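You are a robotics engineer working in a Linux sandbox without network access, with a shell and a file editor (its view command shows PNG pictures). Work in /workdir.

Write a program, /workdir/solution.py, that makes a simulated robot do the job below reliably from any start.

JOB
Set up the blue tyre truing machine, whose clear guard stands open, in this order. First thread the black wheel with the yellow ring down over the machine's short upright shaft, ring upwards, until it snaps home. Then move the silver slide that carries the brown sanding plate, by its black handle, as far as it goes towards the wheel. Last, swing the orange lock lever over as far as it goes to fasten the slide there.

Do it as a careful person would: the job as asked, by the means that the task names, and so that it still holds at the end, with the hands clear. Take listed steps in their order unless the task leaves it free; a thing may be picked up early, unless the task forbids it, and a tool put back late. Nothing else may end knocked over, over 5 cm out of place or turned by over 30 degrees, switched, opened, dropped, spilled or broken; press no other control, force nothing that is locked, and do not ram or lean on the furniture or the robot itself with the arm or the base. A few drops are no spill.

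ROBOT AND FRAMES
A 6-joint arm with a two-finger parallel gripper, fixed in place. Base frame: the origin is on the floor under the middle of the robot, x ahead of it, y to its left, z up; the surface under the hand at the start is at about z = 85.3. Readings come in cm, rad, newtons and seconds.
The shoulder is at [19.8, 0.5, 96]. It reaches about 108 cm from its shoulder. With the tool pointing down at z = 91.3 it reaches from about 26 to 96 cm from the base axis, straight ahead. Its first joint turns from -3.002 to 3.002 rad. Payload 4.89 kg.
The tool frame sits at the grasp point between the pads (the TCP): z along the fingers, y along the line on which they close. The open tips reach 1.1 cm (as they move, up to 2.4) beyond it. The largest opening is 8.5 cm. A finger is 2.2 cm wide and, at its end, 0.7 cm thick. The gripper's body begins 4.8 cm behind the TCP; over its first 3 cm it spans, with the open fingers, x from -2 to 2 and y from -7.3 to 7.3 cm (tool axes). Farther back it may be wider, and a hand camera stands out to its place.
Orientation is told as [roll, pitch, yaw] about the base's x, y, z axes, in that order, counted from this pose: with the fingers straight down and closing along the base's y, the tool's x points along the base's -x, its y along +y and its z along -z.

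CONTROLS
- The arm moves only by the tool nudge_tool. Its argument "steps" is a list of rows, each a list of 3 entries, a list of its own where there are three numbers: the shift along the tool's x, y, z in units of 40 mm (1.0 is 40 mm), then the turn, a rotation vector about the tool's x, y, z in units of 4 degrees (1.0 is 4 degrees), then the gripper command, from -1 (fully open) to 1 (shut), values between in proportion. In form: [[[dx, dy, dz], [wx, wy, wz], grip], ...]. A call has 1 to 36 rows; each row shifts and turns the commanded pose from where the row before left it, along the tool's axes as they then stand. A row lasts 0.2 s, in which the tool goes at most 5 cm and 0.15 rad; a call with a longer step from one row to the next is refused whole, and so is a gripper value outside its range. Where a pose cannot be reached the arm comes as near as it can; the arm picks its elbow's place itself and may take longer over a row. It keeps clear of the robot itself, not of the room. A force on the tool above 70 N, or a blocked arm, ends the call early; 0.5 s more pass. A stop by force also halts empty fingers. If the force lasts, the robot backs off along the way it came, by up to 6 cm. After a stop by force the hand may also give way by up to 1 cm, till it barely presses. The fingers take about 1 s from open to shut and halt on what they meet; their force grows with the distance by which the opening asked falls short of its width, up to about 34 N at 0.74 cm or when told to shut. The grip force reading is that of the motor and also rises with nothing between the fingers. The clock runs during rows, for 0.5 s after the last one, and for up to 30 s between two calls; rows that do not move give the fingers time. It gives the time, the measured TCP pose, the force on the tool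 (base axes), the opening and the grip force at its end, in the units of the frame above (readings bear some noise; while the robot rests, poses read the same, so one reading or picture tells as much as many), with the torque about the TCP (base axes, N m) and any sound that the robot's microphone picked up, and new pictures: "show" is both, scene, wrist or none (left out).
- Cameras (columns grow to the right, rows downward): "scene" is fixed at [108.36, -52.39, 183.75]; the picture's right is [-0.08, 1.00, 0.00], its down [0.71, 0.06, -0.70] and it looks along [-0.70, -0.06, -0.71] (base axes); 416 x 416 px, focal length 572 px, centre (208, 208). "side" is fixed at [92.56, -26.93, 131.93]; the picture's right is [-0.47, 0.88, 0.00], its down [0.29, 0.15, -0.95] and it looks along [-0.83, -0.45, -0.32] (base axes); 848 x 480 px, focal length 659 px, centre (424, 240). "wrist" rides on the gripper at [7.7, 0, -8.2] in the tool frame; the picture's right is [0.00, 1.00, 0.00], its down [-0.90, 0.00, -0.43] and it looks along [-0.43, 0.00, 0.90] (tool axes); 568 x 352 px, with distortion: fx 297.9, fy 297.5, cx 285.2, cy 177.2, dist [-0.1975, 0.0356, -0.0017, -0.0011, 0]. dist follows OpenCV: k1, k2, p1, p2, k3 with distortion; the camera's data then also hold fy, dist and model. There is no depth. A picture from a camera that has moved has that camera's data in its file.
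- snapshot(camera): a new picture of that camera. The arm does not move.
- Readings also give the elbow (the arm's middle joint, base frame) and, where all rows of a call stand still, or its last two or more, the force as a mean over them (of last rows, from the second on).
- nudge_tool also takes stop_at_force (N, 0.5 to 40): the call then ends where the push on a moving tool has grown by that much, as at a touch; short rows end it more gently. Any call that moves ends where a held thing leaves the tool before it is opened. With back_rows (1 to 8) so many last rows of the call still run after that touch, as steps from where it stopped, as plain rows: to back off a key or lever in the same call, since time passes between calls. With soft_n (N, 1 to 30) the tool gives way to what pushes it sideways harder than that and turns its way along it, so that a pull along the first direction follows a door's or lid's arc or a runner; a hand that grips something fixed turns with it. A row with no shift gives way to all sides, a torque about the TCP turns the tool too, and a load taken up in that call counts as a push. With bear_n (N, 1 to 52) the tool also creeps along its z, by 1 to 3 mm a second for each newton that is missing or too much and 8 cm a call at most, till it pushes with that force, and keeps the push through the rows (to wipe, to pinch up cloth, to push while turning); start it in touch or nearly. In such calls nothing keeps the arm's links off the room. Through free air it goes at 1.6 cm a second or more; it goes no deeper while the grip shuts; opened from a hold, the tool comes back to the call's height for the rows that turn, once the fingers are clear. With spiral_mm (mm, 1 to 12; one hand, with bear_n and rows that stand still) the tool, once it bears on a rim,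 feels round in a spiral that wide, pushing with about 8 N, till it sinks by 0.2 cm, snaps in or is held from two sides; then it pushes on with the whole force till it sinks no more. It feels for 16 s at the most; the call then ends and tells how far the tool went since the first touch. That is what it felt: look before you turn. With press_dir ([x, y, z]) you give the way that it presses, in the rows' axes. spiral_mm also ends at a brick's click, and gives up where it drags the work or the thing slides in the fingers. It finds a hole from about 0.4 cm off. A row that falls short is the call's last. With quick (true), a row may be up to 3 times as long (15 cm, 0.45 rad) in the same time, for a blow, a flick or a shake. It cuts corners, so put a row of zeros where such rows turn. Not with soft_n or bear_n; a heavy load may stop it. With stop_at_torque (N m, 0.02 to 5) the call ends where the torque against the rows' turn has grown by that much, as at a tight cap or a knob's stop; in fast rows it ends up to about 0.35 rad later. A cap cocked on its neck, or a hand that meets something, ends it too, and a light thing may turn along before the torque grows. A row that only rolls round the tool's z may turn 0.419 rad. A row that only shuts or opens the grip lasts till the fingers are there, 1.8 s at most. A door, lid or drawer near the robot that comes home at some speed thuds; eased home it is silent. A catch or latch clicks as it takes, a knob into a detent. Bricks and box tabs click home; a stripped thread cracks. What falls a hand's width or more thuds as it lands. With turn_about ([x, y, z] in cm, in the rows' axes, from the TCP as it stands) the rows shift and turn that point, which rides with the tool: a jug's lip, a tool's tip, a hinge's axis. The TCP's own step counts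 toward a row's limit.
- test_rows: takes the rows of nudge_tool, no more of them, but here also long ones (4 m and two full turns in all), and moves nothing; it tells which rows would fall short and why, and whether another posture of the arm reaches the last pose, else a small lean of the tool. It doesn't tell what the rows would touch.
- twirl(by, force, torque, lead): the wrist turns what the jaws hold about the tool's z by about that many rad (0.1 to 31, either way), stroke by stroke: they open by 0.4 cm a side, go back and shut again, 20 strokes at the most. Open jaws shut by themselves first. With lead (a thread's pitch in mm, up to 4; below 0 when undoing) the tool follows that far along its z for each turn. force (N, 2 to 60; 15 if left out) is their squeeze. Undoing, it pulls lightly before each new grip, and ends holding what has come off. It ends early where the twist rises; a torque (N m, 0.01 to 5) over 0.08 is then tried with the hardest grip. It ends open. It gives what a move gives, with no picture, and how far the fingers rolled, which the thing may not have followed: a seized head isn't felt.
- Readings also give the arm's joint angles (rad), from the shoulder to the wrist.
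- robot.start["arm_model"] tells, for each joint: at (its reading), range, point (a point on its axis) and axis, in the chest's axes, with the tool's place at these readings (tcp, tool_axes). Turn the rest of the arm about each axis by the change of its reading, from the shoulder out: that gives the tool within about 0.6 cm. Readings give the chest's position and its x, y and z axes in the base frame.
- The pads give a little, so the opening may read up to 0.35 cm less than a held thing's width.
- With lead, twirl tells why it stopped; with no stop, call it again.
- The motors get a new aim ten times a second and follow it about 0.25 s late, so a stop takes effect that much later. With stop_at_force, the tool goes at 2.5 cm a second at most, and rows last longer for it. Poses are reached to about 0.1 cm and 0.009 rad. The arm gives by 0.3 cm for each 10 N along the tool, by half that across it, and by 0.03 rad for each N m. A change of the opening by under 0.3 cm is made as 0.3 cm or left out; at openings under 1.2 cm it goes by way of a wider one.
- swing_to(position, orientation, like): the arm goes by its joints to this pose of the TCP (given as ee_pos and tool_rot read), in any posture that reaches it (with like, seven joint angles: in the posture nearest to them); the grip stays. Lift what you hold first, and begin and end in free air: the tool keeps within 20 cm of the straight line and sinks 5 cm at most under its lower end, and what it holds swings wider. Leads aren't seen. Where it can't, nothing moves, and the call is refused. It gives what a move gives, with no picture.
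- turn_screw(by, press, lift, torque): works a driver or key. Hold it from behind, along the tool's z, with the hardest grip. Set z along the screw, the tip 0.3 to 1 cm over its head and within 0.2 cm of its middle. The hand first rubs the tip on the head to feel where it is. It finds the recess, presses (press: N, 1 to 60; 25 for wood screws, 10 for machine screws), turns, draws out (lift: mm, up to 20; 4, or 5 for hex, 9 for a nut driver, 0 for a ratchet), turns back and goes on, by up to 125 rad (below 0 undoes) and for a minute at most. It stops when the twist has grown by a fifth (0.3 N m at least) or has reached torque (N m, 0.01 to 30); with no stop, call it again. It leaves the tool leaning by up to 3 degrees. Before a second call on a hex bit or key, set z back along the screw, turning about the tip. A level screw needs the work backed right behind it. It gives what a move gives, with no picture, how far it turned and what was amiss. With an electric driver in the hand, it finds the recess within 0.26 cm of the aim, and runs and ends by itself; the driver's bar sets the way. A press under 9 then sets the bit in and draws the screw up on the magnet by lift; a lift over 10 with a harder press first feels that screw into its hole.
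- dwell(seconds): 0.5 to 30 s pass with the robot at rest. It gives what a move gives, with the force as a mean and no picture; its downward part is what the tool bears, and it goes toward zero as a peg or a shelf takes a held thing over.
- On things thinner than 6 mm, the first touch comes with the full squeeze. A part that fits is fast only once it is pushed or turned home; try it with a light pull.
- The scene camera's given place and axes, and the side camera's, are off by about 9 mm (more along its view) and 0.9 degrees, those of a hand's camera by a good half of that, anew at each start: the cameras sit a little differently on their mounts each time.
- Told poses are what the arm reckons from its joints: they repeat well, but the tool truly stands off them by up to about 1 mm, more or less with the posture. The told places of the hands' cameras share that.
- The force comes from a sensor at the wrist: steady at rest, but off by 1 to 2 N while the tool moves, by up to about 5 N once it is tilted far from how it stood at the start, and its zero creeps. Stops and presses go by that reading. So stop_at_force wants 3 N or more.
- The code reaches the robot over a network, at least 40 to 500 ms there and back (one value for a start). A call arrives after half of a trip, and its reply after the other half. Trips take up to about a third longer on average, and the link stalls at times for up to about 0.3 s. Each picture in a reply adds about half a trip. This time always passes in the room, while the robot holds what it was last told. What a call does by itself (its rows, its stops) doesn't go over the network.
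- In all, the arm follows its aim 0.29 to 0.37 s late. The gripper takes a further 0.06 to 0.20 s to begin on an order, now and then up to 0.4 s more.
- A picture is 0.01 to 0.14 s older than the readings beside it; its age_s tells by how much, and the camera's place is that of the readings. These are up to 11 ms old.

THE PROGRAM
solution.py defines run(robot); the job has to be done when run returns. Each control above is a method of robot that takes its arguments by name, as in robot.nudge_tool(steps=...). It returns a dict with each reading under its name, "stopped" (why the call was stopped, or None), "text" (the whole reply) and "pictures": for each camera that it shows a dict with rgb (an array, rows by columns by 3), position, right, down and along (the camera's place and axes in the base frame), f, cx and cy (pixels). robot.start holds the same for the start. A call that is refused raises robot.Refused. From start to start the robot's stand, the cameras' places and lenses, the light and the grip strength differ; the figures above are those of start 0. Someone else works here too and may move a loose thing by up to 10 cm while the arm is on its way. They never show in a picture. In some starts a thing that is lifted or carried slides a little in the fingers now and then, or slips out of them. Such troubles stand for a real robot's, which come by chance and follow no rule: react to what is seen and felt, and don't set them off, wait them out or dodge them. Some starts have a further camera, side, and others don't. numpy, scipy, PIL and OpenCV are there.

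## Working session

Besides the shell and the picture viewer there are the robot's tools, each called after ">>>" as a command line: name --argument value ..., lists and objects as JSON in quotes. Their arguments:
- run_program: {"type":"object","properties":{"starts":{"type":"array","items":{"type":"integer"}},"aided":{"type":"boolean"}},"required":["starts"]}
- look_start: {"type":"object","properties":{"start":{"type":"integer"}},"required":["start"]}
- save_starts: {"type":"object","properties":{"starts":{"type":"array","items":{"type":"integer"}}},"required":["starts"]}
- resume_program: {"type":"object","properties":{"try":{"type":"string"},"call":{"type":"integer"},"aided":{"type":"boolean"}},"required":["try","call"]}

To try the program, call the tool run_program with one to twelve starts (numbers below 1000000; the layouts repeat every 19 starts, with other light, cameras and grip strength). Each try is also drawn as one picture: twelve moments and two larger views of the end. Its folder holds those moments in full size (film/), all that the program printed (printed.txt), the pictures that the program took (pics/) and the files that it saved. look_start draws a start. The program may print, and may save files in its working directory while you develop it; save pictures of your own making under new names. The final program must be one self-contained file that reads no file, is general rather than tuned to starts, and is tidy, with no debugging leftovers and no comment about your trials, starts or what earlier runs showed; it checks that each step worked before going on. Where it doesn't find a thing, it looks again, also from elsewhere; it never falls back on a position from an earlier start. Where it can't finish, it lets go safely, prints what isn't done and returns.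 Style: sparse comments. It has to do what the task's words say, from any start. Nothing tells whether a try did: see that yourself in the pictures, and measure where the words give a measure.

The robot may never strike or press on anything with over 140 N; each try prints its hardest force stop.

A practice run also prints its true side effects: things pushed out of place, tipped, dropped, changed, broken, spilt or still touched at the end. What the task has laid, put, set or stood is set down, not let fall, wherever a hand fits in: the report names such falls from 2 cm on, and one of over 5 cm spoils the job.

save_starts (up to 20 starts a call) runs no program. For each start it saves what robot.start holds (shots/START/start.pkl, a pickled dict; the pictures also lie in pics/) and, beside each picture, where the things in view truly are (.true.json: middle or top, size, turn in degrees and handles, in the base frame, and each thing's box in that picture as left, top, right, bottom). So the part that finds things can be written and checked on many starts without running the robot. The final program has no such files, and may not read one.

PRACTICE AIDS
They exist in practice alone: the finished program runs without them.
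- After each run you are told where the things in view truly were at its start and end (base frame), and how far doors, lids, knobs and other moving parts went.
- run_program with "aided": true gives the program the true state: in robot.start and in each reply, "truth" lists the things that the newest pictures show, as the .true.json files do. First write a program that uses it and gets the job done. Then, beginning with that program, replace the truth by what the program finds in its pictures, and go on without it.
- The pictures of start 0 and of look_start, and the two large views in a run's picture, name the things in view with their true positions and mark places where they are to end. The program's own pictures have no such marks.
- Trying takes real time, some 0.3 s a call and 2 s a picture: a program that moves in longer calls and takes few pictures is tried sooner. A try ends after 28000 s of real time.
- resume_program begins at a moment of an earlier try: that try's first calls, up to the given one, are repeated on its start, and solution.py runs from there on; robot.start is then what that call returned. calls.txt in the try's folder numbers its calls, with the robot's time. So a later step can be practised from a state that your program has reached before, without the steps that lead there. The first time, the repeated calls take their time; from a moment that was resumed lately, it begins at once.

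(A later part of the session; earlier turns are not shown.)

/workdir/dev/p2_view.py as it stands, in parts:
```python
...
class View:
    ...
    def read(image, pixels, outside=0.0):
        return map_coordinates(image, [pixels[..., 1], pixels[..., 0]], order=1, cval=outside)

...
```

```bash
cd /workdir/dev; cat > cut.py <<'EOF'
import sys,re
L=open(f'/workdir/runs/{sys.argv[1]}/log.txt').read().splitlines(); lo,hi=int(sys.argv[2]),int(sys.argv[3]); n=0; skip=None
for l in L:
    m=re.search(r'#(\d+) ',l)
    if m: n=int(m.group(1))
    ind=len(l)-len(l.lstrip())
    if skip is not None:
        if ind>skip: continue
        skip=None
    if '> find_wheel' in l or '> inspect' in l: skip=ind; continue
    if lo<=n<=hi and not re.search('snapshot|fit_machine|< find_wheel|> release|> let_go',l):
        l=re.sub(r'stopped in row (\d+): the force.*','STOP\\1',l.strip()); l=re.sub(r"\{'stop_at_force': (\d+)\}",'s\\1',l); l=re.sub(r'stopped in row (\d+): the held.*','LEFT\\1',l)
        print(re.sub(' +',' ',l).replace(',','')[:135])
EOF
python3 cut.py 022_start10 44 58; echo ...; python3 cut.py 022_start10 90 135
```

```text
> turn_over ( W(top [ 43.51 -61.96 85.17] ax [-0. -0. -1.] seen 0.00) )
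#46 104.6 3 [37.6 -69.8 107.15] F [1.47 1.31 -0.22] w 6.19 [([43.8 -62.0 87.1] 180)]
> hover ( [ 43.41 -62.13 88.05] R(side -120 lean 10))
#47 106.5 5 [41.81 -64.82 105.62] F [1.25 0.6 -0.49] w 6.19 [([43.8 -62.0 87.1] 180)]
#48 113.1 28 s8 [42.93 -62.89 92.84] F [1.46 0.23 -0.2] w 6.19 [([43.8 -62.0 87.1] 180)]
< hover True
> close_on ( [ 43.41 -62.13 88.05])
#49 114.4 2 [43.09 -62.69 91.27] F [1.1 0.8 -0.2] w 6.19 [([43.8 -62.0 87.1] 180)]
#50 115.7 2 [43.09 -62.59 91.37] F [1.5 0.6 -0.4] w 6.19 [([43.8 -62.0 87.1] 180)]
#51 118.6 10 s6 [43.5 -62.11 87.99] F [0.6 1.0 -0.4] w 6.19 [([43.8 -62.0 87.1] 180)]
#52 120.7 3 [43.44 -62.13 88.06] F [1.57 1.11 1.41] w 4.32 [([43.5 -61.9 87.1] 180)]
< close_on True
> set_down ( [ 43.41 -62.13 88.05] R(side -120 lean 10))
#53 122.0 2 [43.42 -62.08 89.99] F [0.8 0.3 -0.6] w 4.32 [([43.5 -61.8 89.0] 180)]
> hover ( [ 43.41 -62.13 90.05] R(side -120 lean 10))
#54 124.2 6 [43.45 -62.06 105.52] F [1.0 0.1 -0.7] w 4.32 [([43.5 -61.8 104.6] 180)]
#55 125.7 3 [41.98 -64.51 105.51] F [0.91 0.92 -0.79] w 4.32 [([42.1 -64.2 104.6] 180)]
#56 131.4 24 s8 [42.94 -62.92 94.9] F [1.06 0.32 -0.43] w 4.32 [([43.0 -62.7 93.9] 180)]
< hover True
#57 134.7 12 s6 [43.41 -62.16 89.99] F [0.5 1.0 -0.3] w 4.32 [([43.5 -61.9 89.0] 180)]
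#58 138.1 22 s4 [43.42 -62.14 88.06] F [0.8 0.7 0.4] w 4.32 STOP13
...
> turn_over ( W(top [ 42.9 -61.67 85.17] ax [-0. -0. -1.] seen 0.00) )
#91 226.5 3 [47.74 -61.92 107.18] F [-0.49 -0.61 0.73] w 6.19 [([43.2 -61.7 87.1] 180)]
> hover ( [ 42.8 -61.83 88.05] R(side -120 lean 10))
#92 234.4 35 [41.21 -64.54 105.73] F [1.34 0.62 -0.21] w 6.19 [([43.2 -61.7 87.1] 180)]
#93 240.9 28 s8 [42.39 -62.56 92.87] F [1.22 0.67 0.03] w 6.19 [([43.2 -61.7 87.1] 180)]
< hover True
> close_on ( [ 42.8 -61.83 88.05])
#94 242.2 2 [42.52 -62.37 91.32] F [1.2 0.6 0.3] w 6.19 [([43.2 -61.7 87.1] 180)]
#95 243.5 2 [42.52 -62.38 91.32] F [1.1 0.8 0.3] w 6.19 [([43.2 -61.7 87.1] 180)]
#96 244.8 2 [42.43 -62.27 91.41] F [1.1 0.2 0.0] w 6.19 [([43.2 -61.7 87.1] 180)]
#97 247.8 10 s6 [42.75 -61.76 88.04] F [1.0 0.6 -0.4] w 6.19 [([43.2 -61.7 87.1] 180)]
#98 249.7 3 [42.74 -61.79 88.11] F [0.88 0.91 1.55] w 4.28 [([42.9 -61.4 87.1] 179)]
< close_on True
> set_down ( [ 42.8 -61.83 88.05] R(side -120 lean 10))
#99 251.0 2 [42.73 -61.75 90.0] F [0.8 0.9 -0.7] w 4.28 [([42.9 -61.4 89.0] 179)]
> hover ( [ 42.8 -61.83 90.05] R(side -120 lean 10))
#100 253.0 6 [42.73 -61.72 105.53] F [1.3 1.6 -0.3] w 2.71 LEFT6
< hover False
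#101 255.3 3 [42.74 -61.72 105.51] F [1.02 1.04 -0.34] w 5.76 [([40.0 -63.6 87.1] 0)]
#102 257.2 5 [42.22 -62.61 111.41] F [1.3 1.4 -0.3] w 5.76 [([40.0 -63.6 87.1] 0)]
> pick ( W(top [ 40.06 -63.68 88.81] ax [0.01 0.03 1. ] seen 0.91) )
#109 273.8 3 [47.35 -61.69 107.18] F [-0.74 -0.57 0.54] w 5.76 [([40.0 -63.6 87.1] 0)]
> hover ( [ 40.05 -63.7 88.31] R(side -135 lean -0))
#110 281.3 33 [40.08 -63.76 105.67] F [0.64 0.15 0.37] w 5.76 [([40.0 -63.6 87.1] 0)]
#111 287.6 27 s8 [40.08 -63.76 93.4] F [0.29 -0.2 0.67] w 5.76 [([40.0 -63.6 87.1] 0)]
< hover True
= fit_ring W(top [ 40.09 -63.6 88.81] ax [0.01 0.03 1. ] seen 0.68)
> close_on ( [ 40.09 -63.61 88.31])
#113 289.6 2 [40.1 -63.69 91.85] F [0.4 0.2 0.7] w 5.76 [([40.0 -63.6 87.1] 0)]
#114 290.9 2 [40.1 -63.67 91.74] F [0.7 -0.1 0.9] w 5.76 [([40.0 -63.6 87.1] 0)]
#115 293.8 10 s6 [40.1 -63.69 88.3] F [0.2 0.0 0.7] w 5.76 [([40.0 -63.6 87.1] 0)]
#116 295.9 3 [40.09 -63.69 88.33] F [0.25 0.11 0.6] w 4.32 [([40.0 -63.6 87.1] 0)]
< close_on True
> see_held ( )
= fit_ring W(top [ 35.52 -68.76 94.8 ] ax [ 0.6 -0.17 0.78] seen 0.15)
< see_held False
< pick False
> set_down ( [ 40.09 -63.69 88.33] R(side -135 lean -0))
#118 298.5 2 [40.11 -63.69 90.31] F [0.2 0.0 -0.2] w 4.32 [([40.0 -63.7 89.1] 0)]
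> hover ( [ 40.09 -63.69 90.33] R(side -135 lean -0))
#119 300.6 6 [40.09 -63.58 105.78] F [0.6 0.4 -0.1] w 4.32 [([40.0 -63.6 104.5] 0)]
#120 302.1 3 [40.17 -63.68 105.77] F [0.27 0.04 0.34] w 4.32 [([40.1 -63.7 104.5] 0)]
#121 307.6 23 s8 [40.11 -63.77 95.5] F [0.3 0.06 0.23] w 4.32 [([40.1 -63.7 94.2] 0)]
< hover True
#122 310.7 11 s6 [40.13 -63.76 90.55] F [0.2 -0.4 0.1] w 4.32 [([40.1 -63.7 89.3] 0)]
#123 314.3 22 s4 [40.13 -63.77 88.37] F [0.5 -0.6 0.8] w 4.32 STOP14
#124 316.2 3 [40.13 -63.77 88.37] F [0.37 -0.48 0.79] w 5.76 [([40.1 -63.8 87.1] 0)]
#125 318.1 5 [40.11 -63.78 94.35] F [0.3 0.0 -0.2] w 5.76 [([40.1 -63.8 87.1] 0)]
> pick ( W(top [ 40.1 -63.78 88.83] ax [-0. 0.03 1. ] seen 0.94) )
#133 336.6 3 [44.72 -63.83 107.16] F [-0.64 -0.75 0.65] w 5.76 [([40.1 -63.8 87.1] 0)]
> hover ( [ 40.1 -63.79 88.33] R(side -135 lean -0))
#134 344.1 33 [40.05 -63.76 105.63] F [0.01 -0.07 0.36] w 5.76 [([40.1 -63.8 87.1] 0)]
#135 350.4 27 s8 [40.01 -63.8 93.4] F [-0.16 0.07 0.62] w 5.76 [([40.1 -63.8 87.1] 0)]
< hover True
```

```bash
cd /workdir/dev; python3 cut.py 022_start10 232 239 | grep -v "^[<>] hover"; echo ...; python3 cut.py 022_start9 47 56| grep -v "^< "; echo ...;  python3 cut.py 022_start9 131 142| grep -v "^< "
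```

```text
#232 602.5 2 [39.99 -63.74 91.82] F [-0.1 0.7 0.4] w 5.76 [([40.0 -63.8 87.1] 0)]
#233 603.8 2 [39.97 -63.74 91.73] F [-0.1 0.7 0.4] w 5.76 [([40.0 -63.8 87.1] 0)]
#234 606.7 10 s6 [40.02 -63.75 88.28] F [0.1 0.4 0.2] w 5.76 [([40.0 -63.8 87.1] 0)]
#235 608.8 3 [40.01 -63.75 88.31] F [0.24 0.53 0.28] w 4.28 [([40.0 -63.8 87.1] 0)]
< close_on True
> see_held ( )
= fit_ring W(top [ 36.55 -67.41 92.91] ax [ 0.37 -0.36 0.86] seen 0.21)
< see_held False
< pick False
> set_down ( [ 40.01 -63.75 88.31] R(side -135 lean -0))
#237 611.4 2 [40.03 -63.75 90.32] F [0.3 0.6 -0.8] w 4.28 [([40.0 -63.8 89.1] 0)]
#238 613.1 6 [40.02 -63.73 100.3] F [0.2 -0.2 -0.3] w 0.53 LEFT4
#239 615.6 3 [40.02 -63.73 100.32] F [0.32 0.05 -0.19] w 5.83 [([40.1 -63.7 87.1] 0)]
...
#47 109.0 4 [40.57 -73.7 105.65] F [-0.65 -0.15 -0.24] w 6.19 [([42.6 -71.3 88.0] 54)]
#48 115.2 26 s8 [41.94 -72.14 93.89] F [-0.08 -0.08 -0.44] w 6.19 [([42.6 -71.3 88.0] 54)]
> close_on ( [ 42.54 -71.51 89.02])
#49 116.6 2 [42.09 -71.9 92.29] F [0.0 -0.4 -0.3] w 6.19 [([42.6 -71.3 88.0] 54)]
#50 118.0 2 [42.18 -71.95 92.25] F [-0.2 -0.2 -0.4] w 6.19 [([42.6 -71.3 88.0] 54)]
#51 119.4 2 [42.17 -71.92 92.37] F [-0.1 -0.3 -0.5] w 6.19 [([42.6 -71.3 88.0] 54)]
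#52 122.4 10 s6 [42.58 -71.45 89.01] F [0.0 -0.3 0.3] w 6.19 [([42.6 -71.3 88.0] 54)]
#53 124.6 3 [42.58 -71.45 89.02] F [-0.03 -0.21 0.2] w 4.32 [([42.6 -71.3 88.0] 54)]
> set_down ( [ 43.14 -71.09 88.89] R(side -150 lean -30))
#54 126.0 2 [42.6 -71.43 91.03] F [-0.5 -0.5 -0.4] w 4.32 [([42.6 -71.3 90.0] 54)]
> hover ( [ 43.14 -71.09 90.89] R(side -150 lean -30))
#55 127.8 5 [42.53 -71.55 103.09] F [0.0 -0.3 -0.3] w 0.0 LEFT5
#56 130.2 3 [42.53 -71.55 103.09] F [0.14 -0.41 -0.47] w 5.76 [([43.0 -75.4 87.5] 90)]
...
#131 356.1 36 [42.49 -75.53 105.81] F [0.1 -0.3 -0.3] w 6.26 [([43.0 -75.5 87.4] 90)]
#132 358.2 6 [42.9 -75.55 105.65] F [-0.09 0.22 0.05] w 6.26 [([43.0 -75.5 87.4] 90)]
#133 364.6 27 s8 [42.92 -75.54 93.44] F [-0.03 0.24 0.17] w 6.23 [([43.0 -75.5 87.4] 90)]
> close_on ( [ 42.9 -75.5 88.44])
#134 366.0 2 [42.92 -75.54 91.84] F [0.0 0.0 0.3] w 6.23 [([43.0 -75.5 87.4] 90)]
#135 369.0 10 s6 [42.92 -75.53 88.41] F [-0.2 -0.1 0.1] w 6.23 [([43.0 -75.5 87.4] 90)]
#136 371.2 3 [42.93 -75.52 88.43] F [0.08 0.21 0.28] w 4.25 [([42.9 -75.5 87.4] 90)]
> set_down ( [ 42.9 -75.5 88.44] R(side -60 lean -0))
#137 372.6 2 [42.92 -75.53 90.38] F [0.3 0.4 -0.5] w 4.25 [([42.9 -75.5 89.4] 90)]
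> hover ( [ 42.9 -75.5 90.44] R(side -60 lean -0))
#138 374.8 6 [42.91 -75.49 105.61] F [0.0 0.7 -0.6] w 4.25 [([42.9 -75.5 104.6] 90)]
#139 376.4 3 [42.91 -75.49 105.62] F [-0.22 0.31 -0.66] w 4.25 [([42.9 -75.5 104.7] 90)]
#140 381.9 23 s8 [42.91 -75.53 95.4] F [-0.15 -0.29 -0.11] w 4.25 [([42.9 -75.5 94.4] 90)]
#141 384.4 12 s6 [42.88 -75.49 91.65] F [0.4 0.0 0.7] w 0.0 LEFT9
#142 386.8 3 [42.88 -75.5 91.65] F [0.33 -0.03 0.51] w 5.8 [([41.8 -71.1 87.1] 180)]
```

```bash
cd /workdir; ls; ls dev; wc -l dev/p*.py; cat dev/mk.sh
```

```text
__pycache__
dev
pics
runs
shots
solution.py
start0
base.py
cal007.pkl
collect.py
cut.py
dbg.py
e1.py
geo.py
he003.npy
k1.py
k2.py
k3.py
k4.py
k5.py
k6.py
k7.py
lib.py
m1.py
m2.py
m3.py
mk.sh
mont.py
p1_head.py
p2_view.py
p3_coarse.py
p4_wheel.py
p5_arm.py
p6_job.py
rep.py
show.py
sol_v1.py
sol_v2.py
stage.py
stg.py
t1.py
t10.py
t11.py
t12.py
t13.py
t2.py
t3.py
t4.py
t5.py
t6.py
t7.py
t8.py
t9.py
u1.py
v1
   68 dev/p1_head.py
  107 dev/p2_view.py
  168 dev/p3_coarse.py
  190 dev/p4_wheel.py
  149 dev/p5_arm.py
  447 dev/p6_job.py
 1129 total
#!/bin/bash
cd /workdir/dev
if [ "$1" = final ]; then cat p[1-9]_*.py > ../solution.py; else cat p[1-9]_*.py dbg.py > ../solution.py; fi
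python3 -m py_compile ../solution.py && wc -l ../solution.py
```

```bash
cd /workdir/dev; cat p1_head.py p2_view.py p3_coarse.py
```

```text
"""Set up the tyre truer: wheel onto the shaft, slide up to the wheel, lock lever over.

Lengths are in cm. The machine's frame has its origin in the middle of the top face,
x along the slide towards the shaft, y towards the display and z up.
"""
from functools import cached_property
from itertools import product

import cv2
import numpy as np
from scipy.ndimage import gaussian_filter1d, map_coordinates
from scipy.optimize import least_squares, minimize
from scipy.spatial.transform import Rotation

UP = np.array([0.0, 0.0, 1.0])
BENCH_GUESS = 85.3

BOX_HEIGHT = 6.5
SHAFT = np.array([4.5, -2.0, 0.0])
SHAFT_TOP = 3.0
SEATED_TOP = 5.7
HANDLE = np.array([-6.0, -2.0, 0.0])
SLIDE_TRAVEL = 2.6
PIVOT = np.array([-4.2, 0.2, 0.0])
LEVER_HEIGHT = 2.55
LEVER_FREE, LEVER_LOCKED = np.radians(160), np.radians(90)

WHEEL_RADIUS, WHEEL_HEIGHT, RING_RADIUS = 2.15, 3.6, 1.88
WHEEL_OPENING = 5.8
CROSSING = 14.0
FINGER_ROW = 0.6


class GiveUp(Exception):
    """The job cannot be carried on."""


def unit(v):
    return v / np.linalg.norm(v, axis=-1, keepdims=True)


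def turn(vector):
    return cv2.Rodrigues(np.array(vector, float))[0]


def rotvec(matrix):
    return Rotation.from_matrix(matrix).as_rotvec()


def heading(angle):
    angle = np.asarray(angle, float)
    return np.stack([np.cos(angle), np.sin(angle), np.zeros_like(angle)], -1)


def bearing(v):
    return np.arctan2(v[1], v[0])


def wrap(angle):
    return (angle + np.pi) % (2 * np.pi) - np.pi


def tool_down(side, lean=0.0):
    """Fingers down, camera on that side; a positive lean tips the hand's top to that side."""
    x = heading(side)
    return np.column_stack([x, np.cross(-UP, x), -UP]) @ turn([0, -lean, 0])


# ---------------------------------------------------------------- pictures

class View:
    """A colour-balanced picture with its camera; mount corrects the camera's told pose."""

    def __init__(self, picture, mount=np.zeros(6)):
        rgb = picture["rgb"].astype(np.float32)
        flat = rgb[::3, ::3].reshape(-1, 3)
        top, low = flat.max(1), flat.min(1)
        grey = flat[(top - low < 0.2 * top) & (top > 50) & (top < 245)]
        if len(grey) > 200:
            rgb /= np.median(grey / grey.mean(1, keepdims=True), axis=0)
        self.rgb = rgb
        self.r, self.g, self.b = cv2.split(rgb)
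        axes = np.column_stack([picture["right"], picture["down"], picture["along"]])
        self.told_axes = Rotation.from_matrix(axes).as_matrix()
        self.told_eye = np.array(picture["position"], float)
        self.focal = np.array([picture["f"], picture.get("fy", picture["f"])])
        self.centre = np.array([picture["cx"], picture["cy"]])
        self.dist = np.array(picture.get("dist", np.zeros(5)), float)
        self.remount(mount)

    def remount(self, mount):
        self.eye = self.told_eye + self.told_axes @ mount[:3]
        self.axes = self.told_axes @ turn(mount[3:])

    def project(self, points):
        q = (points - self.eye) @ self.axes
        depth = np.maximum(q[..., 2], 1e-3)
        x, y = q[..., 0] / depth, q[..., 1] / depth
        k1, k2, p1, p2, k3 = self.dist
        rr = np.minimum(x * x + y * y, 3.0)
        radial = 1 + rr * (k1 + rr * (k2 + rr * k3))
        xd = x * radial + 2 * p1 * x * y + p2 * (rr + 2 * x * x)
        yd = y * radial + p1 * (rr + 2 * y * y) + 2 * p2 * x * y
        return np.stack([xd, yd], -1) * self.focal + self.centre

    def inside(self, pixels, margin=2):
        size = np.array(self.r.shape[::-1])
        return ((pixels >= margin) & (pixels <= size - 1 - margin)).all(-1)

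    def sample(self, image, points, outside=0.0):
        return self.read(image, self.project(points), outside)

    @staticmethod
    def read(image, pixels, outside=0.0):
        return map_coordinates(image, [pixels[..., 1], pixels[..., 0]], order=1, cval=outside)

    @cached_property
    def blue(self):
        return np.clip(((self.b - self.r) / (self.b + self.r + 30) - 0.04) / 0.14, 0, 1)

    @cached_property
    def yellow(self):
        warm = np.minimum(self.r, 1.1 * self.g)
        pure = np.clip((self.g / (self.r + 1) - 0.72) / 0.1, 0, 1)
        return pure * np.clip(((warm - self.b) / (warm + 40) - 0.08) / 0.2, 0, 1)

    @cached_property
    def orange(self):
        strong = np.clip(((self.r - self.b) / (self.r + 40) - 0.15) / 0.2, 0, 1)
        hue = (self.g - self.b) / (np.abs(self.r - self.b) + 1)
        return strong * np.clip((0.33 - np.abs(hue - 0.48)) / 0.1, 0, 1)

    @cached_property
    def red(self):
        return np.clip(((self.r - np.maximum(self.g, self.b)) / (self.r + 40) - 0.15) / 0.2, 0, 1)

    @cached_property
    def dark(self):
        level = np.percentile(self.b[::4, ::4], 70)
        return np.clip((0.45 - self.b / level) / 0.2, 0, 1)

    @cached_property
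    def black(self):
        """What could be the wheel: far darker than its surroundings, or yellow."""
        grey = cv2.medianBlur(self.rgb.max(2).clip(0, 255).astype(np.uint8), 5)
        ground = np.maximum(cv2.medianBlur(grey, 131), 0.7 * np.percentile(grey, 40))
        return np.maximum(np.clip((0.65 - grey / ground) / 0.2, 0, 1), self.yellow).astype(np.float32)

    @cached_property
    def solid(self):
        """Black, with gaps such as a wheel's shiny hub closed."""
        return cv2.morphologyEx(self.black, cv2.MORPH_CLOSE,
                                cv2.getStructuringElement(cv2.MORPH_ELLIPSE, (25, 25)))

    @cached_property
    def busy(self):
        top, low = self.rgb.max(2), self.rgb.min(2)
        coloured = np.clip(((top - low) / (top + 30) - 0.25) / 0.15, 0, 1)
        return cv2.dilate(np.maximum(self.black, coloured), np.ones((3, 3)))


def plane_grid(middle, reach, step):
    ticks = np.arange(-round(reach / step), round(reach / step) + 1) * step
    x, y = np.meshgrid(ticks, ticks)
    return np.stack([x, y, np.zeros_like(x)], -1) + middle


def correlate(image, kernel):
    return cv2.filter2D(image, -1, kernel.astype(np.float32), borderType=cv2.BORDER_CONSTANT)


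def share(mask):
    return mask / max(mask.sum(), 1)


# ---------------------------------------------------------------- finding the machine

class Machine:
    def __init__(self, origin, yaw):
        self.origin, self.yaw = np.array(origin, float), yaw
        self.axes = turn(UP * yaw)
        self.front = yaw + np.pi / 2
        self.bench = self.origin[2] - BOX_HEIGHT

    def world(self, local):
        return np.asarray(local, float) @ self.axes.T + self.origin

    def local(self, world):
        return (world - self.origin) @ self.axes

    def under(self, world, margin=0.2):
        return (np.abs(self.local(world)[..., :2]) - margin < [11, 8]).all(-1)

    def hides(self, points, eye):
        below = points[..., 2:] < self.origin[2]
        at_top = eye + (points - eye) * (eye[2] - self.origin[2]) / (eye[2] - points[..., 2:])
        return below[..., 0] & self.under(at_top)


def spot_machine(view, middle, reach, yaws=np.radians(np.arange(0, 360, 6))):
    """Best match of the top face's colour layout at the height of middle: (score, Machine)."""
    step = 0.5
    grid = plane_grid(middle, reach, step)
    painted = correlate(view.sample(view.blue, grid), share(np.ones((25, 25)))) > 0.3
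    if not painted.any():
        return 0.0, None
    x0, y0, width, height = cv2.boundingRect(cv2.dilate(painted.astype(np.uint8), np.ones((41, 41))))
    grid = grid[y0:y0 + height, x0:x0 + width]
    blue, dark = view.sample(view.blue, grid), view.sample(view.dark, grid)
    lever = cv2.dilate(view.sample(view.orange, grid + UP * LEVER_HEIGHT), np.ones((3, 3)))
    switch = cv2.dilate(view.sample(view.red, grid + UP), np.ones((3, 3)))
    best = (0.0, None)
    for yaw in yaws:
        x, y, _ = np.moveaxis(plane_grid(np.zeros(3), 16, step) @ turn(UP * yaw), -1, 0)

        def patch(cx, cy, half_x, half_y):
            return (np.abs(x - cx) < half_x) & (np.abs(y - cy) < half_y)

        top, display = patch(0, 0, 11, 8), patch(-4, 5.2, 4.8, 1.6)
        paint = top & ~display & ~patch(-5, -4, 6.5, 5)
        border = patch(0, 0, 13, 10) & ~top
        score = (correlate(blue, 0.7 * share(paint) - 0.6 * share(display) - 0.4 * share(border))
                 + 0.5 * correlate(dark, share(display) - share(paint))
                 + 0.35 * correlate(lever, share(patch(-6.3, 1.0, 1.2, 0.5)))
                 + 0.25 * correlate(switch, share(patch(8, 6, 0.6, 0.6))))
        peak = np.unravel_index(np.argmax(score), score.shape)
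        if score[peak] > best[0]:
            best = (float(score[peak]), Machine(grid[peak], yaw))
    return best


def outline():
    """Edges of the blue paint: points, normals towards the paint, and which are the box's rim."""
    points, normals, rim = [], [], []

    def rectangle(cx, cy, half_x, half_y, z, box=False, corner=0.35):
        for side in np.radians([0, 90, 180, 270]):
            out, along = heading(side), heading(side + np.pi / 2)
            half = np.array([half_x, half_y, 0])
            length = abs(along) @ half - corner
            for t in np.linspace(-length, length, int(length / (0.35 if box else 0.2)) + 2):
                points.append([cx, cy, z] + out * (abs(out) @ half) + along * t)
                normals.append(-out if box else out)
                rim.append(box)

    rectangle(0.03, 0.02, 10.96, 7.97, -0.15, box=True, corner=0.8)
    rectangle(-3.98, 5.2, 4.82, 1.63, 0.07)
    rectangle(8.0, 5.5, 1.0, 1.3, 0.15)
    for out in heading(np.linspace(0, 2 * np.pi, 30, endpoint=False)):
        points.append(SHAFT + 0.45 * UP + 1.44 * out)
        normals.append(out)
        rim.append(False)
    return np.array(points), np.array(normals), np.array(rim)


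OUTLINE = outline()


def find_edges(view, image, points, normals, width):
    """Steepest rise of image along each normal: pixels, pixel normals and steepness."""
    at = view.project(points)
    along = unit(view.project(points + 0.02 * np.cross(normals, UP)) - at + 1e-9)
    across = along[:, ::-1] * [1, -1]
    outward = view.project(points + 0.02 * normals) - at
    across *= np.where((across * outward).sum(1) < 0, -1, 1)[:, None]
    ticks = np.arange(-width - 2, width + 2.1, 0.5)
    line = at[:, None] + ticks[:, None] * across[:, None]
    profile = np.mean([view.read(image, line + k * along[:, None]) for k in (-1.5, 0, 1.5)], 0)
    slope = gaussian_filter1d(profile, 2.0, axis=1, order=1)
    peak = np.argmax(slope[:, 3:-3], axis=1) + 3
    left, top, right = (slope[np.arange(len(at)), peak + k] for k in (-1, 0, 1))
    shift = 0.25 * (left - right) / np.minimum(left - 2 * top + right, -1e-6)
    sound = view.inside(at, width + 3) & (top >= left) & (top >= right)
    return at + (ticks[peak] + shift)[:, None] * across, across, np.where(sound, top, 0)


def fit_machine(views, machine, mount=None, widths=(9, 5, 3)):
    """Fit the outline to the views, and the camera's mount too where one is given.

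    Returns the machine, the mount and for each view the share of edges that agree.
    """
    state = np.r_[machine.origin, machine.yaw, [] if mount is None else mount]
    points, normals, rim = OUTLINE

    def apply(x):
        if mount is not None:
            for view in views:
                view.remount(x[4:])
        return Machine(x[:3], x[3])

    for width in widths:
        machine, found = apply(state), []
        for view in views:
            facing = ((machine.local(view.eye) - points) * normals).sum(1)
            use = (~rim | (facing > 0.5)) & view.inside(view.project(machine.world(points)), 12)
            at, across, steep = find_edges(view, view.b - view.r, machine.world(points[use]),
                                           normals[use] @ machine.axes.T, width)
            keep = steep > 2.0
            found.append((points[use][keep], at[keep], across[keep], max(use.sum(), 60)))
        if min(len(f[0]) for f in found) < 20:
            return machine, mount, np.zeros(len(views))

        def misses(x):
            trial = apply(x)
            return [((view.project(trial.world(p)) - at) * across).sum(1)
                    for view, (p, at, across, _) in zip(views, found)]

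        def residuals(x):
            prior = x[4:] / np.repeat([1.5, 0.03], 3) if mount is not None else []
            return np.concatenate(misses(x) + [prior])

        state = least_squares(residuals, state, loss="cauchy", f_scale=width / 5, x_scale="jac").x
    agree = [np.sum(np.abs(miss) < 1.2) / f[3] for miss, f in zip(misses(state), found)]
    return apply(state), state[4:], np.array(agree)


def display_text(view, machine):
    """The display's lettering as a unit vector, so that two readings can be compared."""
    x, y = np.meshgrid(np.linspace(-8, 0, 80), np.linspace(4.5, 5.9, 14))
    text = view.sample(view.r, machine.world(np.stack([x, y, np.zeros_like(x)], -1)))
    text = gaussian_filter1d(text.mean(0), 1.5)
    return unit(text - gaussian_filter1d(text, 8) + 1e-9)


def slide_offset(view, machine):
    """How far the slide's handle stands from its rear stop, or None where it is not seen."""
    offsets = np.arange(-1.0, SLIDE_TRAVEL + 1.0, 0.04)
    foot = HANDLE + offsets[:, None, None] * [1, 0, 0] + np.linspace(1.8, 3.0, 7)[:, None] * UP
    across = unit(np.cross([0, 1, 0], machine.local(view.eye) - foot))
    shade = [view.sample(np.log(view.g + 20), machine.world(foot + k * across)).mean(1)
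             for k in (-1.05, -0.55, 0.55, 1.05)]
    contrast = gaussian_filter1d(shade[0] - shade[1] - shade[2] + shade[3], 3)
    return offsets[np.argmax(contrast)] if contrast.max() > 0.6 else None


def lever_angle(view, machine):
    """The lock lever's bearing in the machine's frame, or None where it is not seen."""
    angles = np.radians(np.arange(60, 191, 0.5))
    arm = PIVOT + LEVER_HEIGHT * UP + np.linspace(1.8, 3.4, 9)[:, None, None] * heading(angles)
    orange = gaussian_filter1d(view.sample(view.orange, machine.world(arm)).mean(0), 10)
    return angles[np.argmax(orange)] if orange.max() > 0.25 else None
```

```bash
cd /workdir/dev; cat p4_wheel.py p5_arm.py
```

```text
# ---------------------------------------------------------------- finding the wheel

def spot_ring(view, middle, reach):
    """Best match of a level yellow ring at the height of middle: (score, centre)."""
    step = 0.2
    grid = plane_grid(middle, reach, step)
    yellow = view.sample(view.yellow, grid)
    x, y, _ = np.moveaxis(plane_grid(np.zeros(3), 3.4, step), -1, 0)
    radius = np.hypot(x, y)
    band = np.abs(radius - RING_RADIUS) < 0.15
    sector = np.floor(np.arctan2(y, x) / (np.pi / 4)) % 8
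    wide = cv2.dilate(yellow, np.ones((3, 3)))
    arcs = np.sort([correlate(wide, share(band & (sector == k))) for k in range(8)], axis=0)
    clutter = correlate(yellow, share(radius < 1.2) + share((radius > 2.7) & (radius < 3.4)))
    score = 0.8 * arcs[1:5].mean(0) + 0.2 * correlate(yellow, share(band)) - 1.5 * clutter
    peak = np.unravel_index(np.argmax(score), score.shape)
    return float(score[peak]), grid[peak]


def circle(centre, axis, radius, count=72):
    a = unit(np.cross(axis, np.eye(3)[np.argmin(np.abs(axis))]))
    angles = np.linspace(0, 2 * np.pi, count, endpoint=False)[:, None]
    return centre + radius * (np.cos(angles) * a + np.sin(angles) * np.cross(axis, a))


class Wheel:
    """top is the middle of the yellow ring; axis points out of that face."""

    def __init__(self, top, axis, seen=0.0):
        self.top, self.axis, self.seen = top, axis, seen
        self.middle = top - axis * WHEEL_HEIGHT / 2
        self.foot = top - axis * WHEEL_HEIGHT
        self.tilt = np.arccos(np.clip(axis[2], -1, 1))


def fit_ring(views, top, axis=UP, level=False, slack=1.5):
    """Lay the ring on the yellow pixels around top. A level ring keeps its height and axis."""
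    data = []
    for view in views:
        yellow = view.yellow
        rows, columns = np.nonzero(yellow > 0.5)
        pixels = np.column_stack([columns, rows]).astype(float)
        scale = view.focal[0] / np.linalg.norm(top - view.eye)
        pixels = pixels[np.linalg.norm(pixels - view.project(top), axis=1)
                        < (RING_RADIUS + slack) * scale]
        if len(pixels) > 25:
            data.append((view, yellow, pixels[::len(pixels) // 500 + 1], scale))
    if not data:
        return Wheel(top, axis)
    across = np.linalg.svd(axis[None])[2][1:]

    def pose(x):
        if level:
            return top + np.r_[x, 0], axis
        return top + x[:3], turn(x[3:] @ across) @ axis

    def misses(x):
        out = []
        for view, _, pixels, scale in data:
            ring = view.project(circle(*pose(x), RING_RADIUS, 120))
            normal = unit(np.roll(ring, 1, 0) - np.roll(ring, -1, 0) + 1e-9)[:, ::-1] * [1, -1]
            gaps = pixels[:, None] - ring
            nearest = np.argmin((gaps ** 2).sum(-1), axis=1)
            gap, normal = gaps[np.arange(len(pixels)), nearest], normal[nearest]
            off = (gap * normal).sum(1)
            beyond = np.sqrt(np.maximum((gap ** 2).sum(1) - off ** 2 - 9, 0))
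            out.append(np.sign(off) * np.hypot(off, beyond) / scale)
        return np.concatenate(out)

    state = np.zeros(2 if level else 5)
    for spread in (0.6, 0.2):
        state = least_squares(misses, state, loss="cauchy", f_scale=spread, max_nfev=40).x
    ring = circle(*pose(state), RING_RADIUS)
    seen = max(np.mean(view.sample(yellow, ring) > 0.3) for view, yellow, _, _ in data)
    return Wheel(*pose(state), seen * np.mean(np.abs(misses(state)) < 0.3))


def in_all(views, quality, points, machine):
    """How far the points look so in every view that shows them, and how many views do."""
    looks, count = np.ones(points.shape[:-1]), 0
    for view in views:
        pixels = view.project(points)
        shown = (view.inside(pixels) & (pixels[..., 1] < FINGER_ROW * len(view.r))
                 & ~machine.hides(points, view.eye))
        looks = np.minimum(looks, np.where(shown, view.read(getattr(view, quality), pixels), 1))
        count = count + shown
    return looks, count


def spot_body(views, earlier, machine, middle, vacated):
    """Best match of a black thing of the wheel's size that was not there before: (score, top)."""
    step = 0.25
    grid = plane_grid(middle, 18, step)
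    on_box = machine.under(grid)
    grid[..., 2] = machine.bench + on_box * BOX_HEIGHT + WHEEL_HEIGHT - 0.4
    radius = np.linalg.norm(plane_grid(np.zeros(3), 4, step), axis=-1)
    now, count = in_all(views, "solid", grid, machine)
    now *= count >= 2
    before = in_all(earlier, "solid", grid, machine)[0] * (np.linalg.norm(grid - vacated, axis=-1) > 4)
    score = (correlate(now * (1 - before), share(radius < 1.8))
             - 0.5 * correlate(now, share((radius > 3.2) & (radius < 4))))
    peak = np.unravel_index(np.argmax(score), score.shape)
    return float(score[peak]), grid[peak]


def fit_body(views, machine, top):
    """Lay the outline of a wheel that lies, or stands ring down, on the black patch under top."""
    on_box = machine.under(top)
    evidence = {lying: [(view.black if lying else view.solid) - 0.5 * (1 if on_box else 1 - view.blue)
                        for view in views] for lying in (False, True)}

    def pose(x, lying):
        axis = heading(x[2]) if lying else -UP
        height = machine.bench + on_box * BOX_HEIGHT + (WHEEL_RADIUS if lying else WHEEL_HEIGHT / 2)
        return Wheel(np.r_[top[:2] + x[:2], height] + axis * WHEEL_HEIGHT / 2, axis)

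    def misfit(x, lying):
        wheel, total = pose(x, lying), 0.0
        rims = np.vstack([circle(end, wheel.axis, WHEEL_RADIUS, 24) for end in (wheel.top, wheel.foot)])
        for view, image in zip(views, evidence[lying]):
            mask = np.zeros(image.shape, np.uint8)
            hull = cv2.convexHull(np.int32(16 * view.project(rims).clip(-1e4, 1e4)))
            total -= image[cv2.fillConvexPoly(mask, hull, 1, shift=4) > 0].sum()
        return total

    def fit(angle, lying):
        simplex = np.array([0, 0, angle]) + 0.4 * np.eye(4, 3)
        best = minimize(misfit, simplex[3], (lying,), "Nelder-Mead",
                        options=dict(initial_simplex=simplex, maxfev=80))
        return best.fun, pose(best.x, lying)

    wheel = fit(0, False)[1]
    hub = np.vstack([circle(wheel.foot - 0.4 * UP, UP, radius) for radius in (0.6, 0.9)])
    if in_all(views, "black", hub, machine)[0].mean() < 0.5:
        return wheel
    wheel = min((fit(angle, True) for angle in np.radians(np.arange(0, 180, 30))), key=lambda f: f[0])[1]
    ends = [sum(view.sample(cv2.dilate(view.yellow, np.ones((7, 7))),
                            circle(end, wheel.axis, RING_RADIUS)).mean() for view in views)
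            for end in (wheel.top, wheel.foot)]
    return wheel if ends[0] >= ends[1] else Wheel(wheel.foot, -wheel.axis)


# ---------------------------------------------------------------- room for the hand

def block(middle, half, step):
    ticks = [np.linspace(m - h, m + h, int(2 * h / step) + 2) for m, h in zip(middle, half)]
    return np.stack(np.meshgrid(*ticks), -1).reshape(-1, 3)


HAND = np.vstack([block([0, 3.7, -0.5], [1.2, 0.7, 2.5], 0.7),
                  block([0, -3.7, -0.5], [1.2, 0.7, 2.5], 0.7),
                  block([0, 0, -6], [2.2, 6.8, 2.3], 1.6),
                  block([7.7, 0, -9.5], [3, 3, 2], 1.6),
                  block([0, 0, -16], [4.5, 4.5, 7], 3.0),
                  block([0, 0, -29], [6.5, 6.5, 4], 3.5)])

# Lower and upper corners: box, switch, slide with motor and lever, shaft, guard, wall, bench.
OBSTACLES = np.array([[[-11, -8, -9], [11, 8, 0.1]], [[6.5, 3.7, 0], [9.5, 7.5, 2]],
                      [[-9.5, -8, 0], [0, 2.2, 6.4]], [[3.3, -3.2, 0], [5.7, -0.8, 2]],
                      [[-3, -16, 0], [10, -7, 12.5]], [[-99, -99, -9], [99, -23, 99]],
                      [[-99, -99, -99], [99, 99, -BOX_HEIGHT]]])


class Clutter:
    """Maps of low and of tall things round the machine, from (views, the wheel's place in them)."""
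    REACH, STEP = 50, 0.5

    def __init__(self, machine, sightings):
        self.machine = machine
        self.low, self.tall = (self.layer(height, sightings) for height in (2.0, 7.0))
        self.tall = cv2.GaussianBlur(self.tall, (0, 0), 1.5)

    def layer(self, height, sightings):
        points = self.machine.world(plane_grid((height - BOX_HEIGHT) * UP, self.REACH, self.STEP))
        layer = 0
        for views, wheel_place in sightings:
            busy, count = in_all(views, "busy", points, self.machine)
            foreign = np.linalg.norm((points - wheel_place)[..., :2], axis=-1) > 3.3
            layer = np.maximum(layer, busy * foreign * np.select([count > 1, count > 0], [1, 0.15]))
        return layer * ~self.machine.under(points, 1.5)

    def cost(self, p, rot):
        """Grows with the part of the hand that would meet something in this pose."""
        local = self.machine.local(p + HAND @ rot.T)
        solid = ((local[:, None] > OBSTACLES[:, 0]) & (local[:, None] < OBSTACLES[:, 1])).all(2).any(1)
        cells, height = (local[:, :2] + self.REACH) / self.STEP, local[:, 2] + BOX_HEIGHT
        return np.mean(20 * solid + 3 * View.read(self.low, cells) * (height < 4.5)
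                       + 8 * View.read(self.tall, cells) * (height < 18))


# ---------------------------------------------------------------- the arm

class Kinematics:
    def __init__(self, start):
        model = start["arm_model"]
        chest, axes = np.array(start["chest position"]), np.array(start["chest axes"])
        self.zero = np.array(model["at"])
        self.points = np.array(model["point"]) @ axes + chest
        self.axes = np.array(model["axis"]) @ axes
        self.tcp = np.array(model["tcp"]) @ axes + chest
        self.tool = Rotation.from_matrix((np.array(model["tool_axes"]) @ axes).T).as_matrix()
        self.limits = np.array(model["range"])
        self.base = self.points[0]

    def forward(self, joints):
        rot, shift, points, axes = np.eye(3), np.zeros(3), [], []
        for point, axis, angle in zip(self.points, self.axes, joints - self.zero):
            points.append(rot @ point + shift)
            axes.append(rot @ axis)
            step = turn(axis * angle)
            shift, rot = shift + rot @ (point - step @ point), rot @ step
        p, axes = rot @ self.tcp + shift, np.array(axes)
        return p, rot @ self.tool, np.hstack([np.cross(axes, p - points), 30 * axes]).T

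    def solve(self, p, rot):
        """Joint angles in the usual elbow-up posture, or None where the pose is out of reach."""
        first = bearing(p - self.base) - 0.2
        joints = np.array([first, 0.4, 0, 1.2, 1.6, np.pi / 2, first - bearing(-rot[:, 0])])
        for _ in range(40):
            now, now_rot, jacobian = self.forward(joints)
            error = np.r_[p - now, 30 * rotvec(rot @ now_rot.T)]
            if np.linalg.norm(error) < 0.02:
                joints[6] = wrap(joints[6])
                return joints if abs(joints[6]) < self.limits[6, 1] - 0.1 else None
            step = jacobian.T @ np.linalg.solve(jacobian @ jacobian.T + np.eye(6), error)
            joints += step / max(1, np.abs(step).max() / 0.3)
            joints[3] = max(joints[3], 0.22)
        return None


class Arm:
    """Moves in the base frame; aim is the commanded pose, from which the rows count."""

    def __init__(self, robot):
        self.robot, self.kinematics = robot, Kinematics(robot.start)
        self.grip, self.snapped = -1.0, False
        self.note(robot.start)
        self.forget_aim()

    def note(self, reply):
        self.p = np.array(reply["ee_pos"], float)
        self.rot = Rotation.from_euler("xyz", reply["tool_rot"]).as_matrix() @ np.diag([-1, 1, -1])
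        self.joints = np.array(reply["joint angles"], float)
        self.force = np.array(reply.get("mean force", reply["contact_force"]), float)
        self.width = reply["gripper_width"]
        self.stopped = reply["stopped"]
        self.snapped |= any(line.startswith("heard") and "snap" in line
                            for line in reply["text"].splitlines())

    def forget_aim(self):
        self.aim, self.aim_rot = self.p.copy(), self.rot.copy()

    def reaches(self, p, rot):
        return self.kinematics.solve(p, rot) is not None

    def still(self, count):
        return [[[0, 0, 0], [0, 0, 0], self.grip]] * count

    def follow(self, poses, rest=0, **options):
        """Run through the poses, one a row. True where nothing stopped the arm."""
        rows = []
        for p, rot in poses:
            rows.append([(self.aim_rot.T @ (p - self.aim) / 4).tolist(),
                         (np.degrees(rotvec(self.aim_rot.T @ rot)) / 4).tolist(), self.grip])
            self.aim, self.aim_rot = p, rot
        rows += self.still(rest)
        for first in range(0, len(rows), 36):
            self.note(self.robot.nudge_tool(steps=rows[first:first + 36], show="none", **options))
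            if self.stopped:
                break
        astray = (np.linalg.norm(self.p - self.aim) > 0.35
                  or np.linalg.norm(rotvec(self.rot.T @ self.aim_rot)) > 0.04)
        if self.stopped or "bear_n" in options or (astray and np.linalg.norm(self.force) < 4):
            self.forget_aim()
        return not self.stopped

    def line(self, p, rot, step):
        change = self.aim_rot.T @ rot
        twist = np.arctan2(change[1, 0] - change[0, 1], change[0, 0] + change[1, 1])
        swing = rotvec(change @ turn(-twist * UP))
        goal = self.kinematics.solve(p, rot)
        if goal is not None:
            twist += 2 * np.pi * round((goal[6] - self.joints[6] - twist) / (2 * np.pi))
        count = max(np.linalg.norm(p - self.aim) / step, np.hypot(np.linalg.norm(swing), twist) / 0.13)
        ramp = np.linspace(0, 1, int(count) + 2)[1:]
        return [(self.aim + s * (p - self.aim), self.aim_rot @ turn(s * swing) @ turn(s * twist * UP))
                for s in ramp]

    def move(self, p, rot=None, step=3.0, rest=1, **options):
        rot = self.aim_rot if rot is None else rot
        return self.follow(self.line(np.array(p, float), rot, step), rest, **options)

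    def settle(self, p, rot=None):
        """Move, and take out what the arm has missed."""
        rot = self.aim_rot if rot is None else rot
        self.move(p, rot)
        for _ in range(2):
            if np.abs(p - self.p).max() < 0.07:
                break
            self.move(self.aim + 0.7 * (p - self.p), rot)

    def open_to(self, width):
        self.grip = float(np.clip(1 - 2 * width / 8.5, -1, 1))
        self.follow([], rest=3)

    def swing(self, joints):
        p, rot, _ = self.kinematics.forward(joints)
        angles = Rotation.from_matrix(rot @ np.diag([-1, 1, -1])).as_euler("xyz")
        self.note(self.robot.swing_to(position=p.tolist(), orientation=angles.tolist(),
                                      like=joints.tolist()))
        self.forget_aim()

    def within_reach(self, p, rot):
        """The nearest place to p, on the way to the arm's base, that the tool can take."""
        inward = -heading(bearing(p - self.kinematics.base))
        for distance in np.arange(0, 40, 0.5):
            if self.reaches(p + distance * inward, rot):
                return p + distance * inward
        raise GiveUp("a place is out of reach")

    def travel(self, p, rot, height):
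        """Go to p, or as near as the arm reaches, crossing at that height at least."""
        legs = [(np.r_[q[:2], height], r, 0) for q, r in ((self.aim, self.aim_rot), (p, rot))
                if q[2] < height - 0.5] + [(p, rot, 2)]
        return all(self.move(self.within_reach(q, r), r, rest=rest) for q, r, rest in legs)

    def unfold(self):
        """Bring an arm that is bent over backwards round its mast and into the usual posture."""
        if self.joints[1] > -0.8:
            return
        begin, clear = self.joints.copy(), self.joints.copy()
        clear[[0, 6]] = 0.3
        self.follow([self.kinematics.forward(joints)[:2] for joints in np.linspace(begin, clear, 30)])
        for joints in np.linspace(clear, [0.3, 0, 0, 1.2, 1.2, np.pi / 2, 0.3], 4)[1:]:
            if self.stopped:
                raise GiveUp("the arm was stopped while it unfolded")
            self.swing(joints)
```

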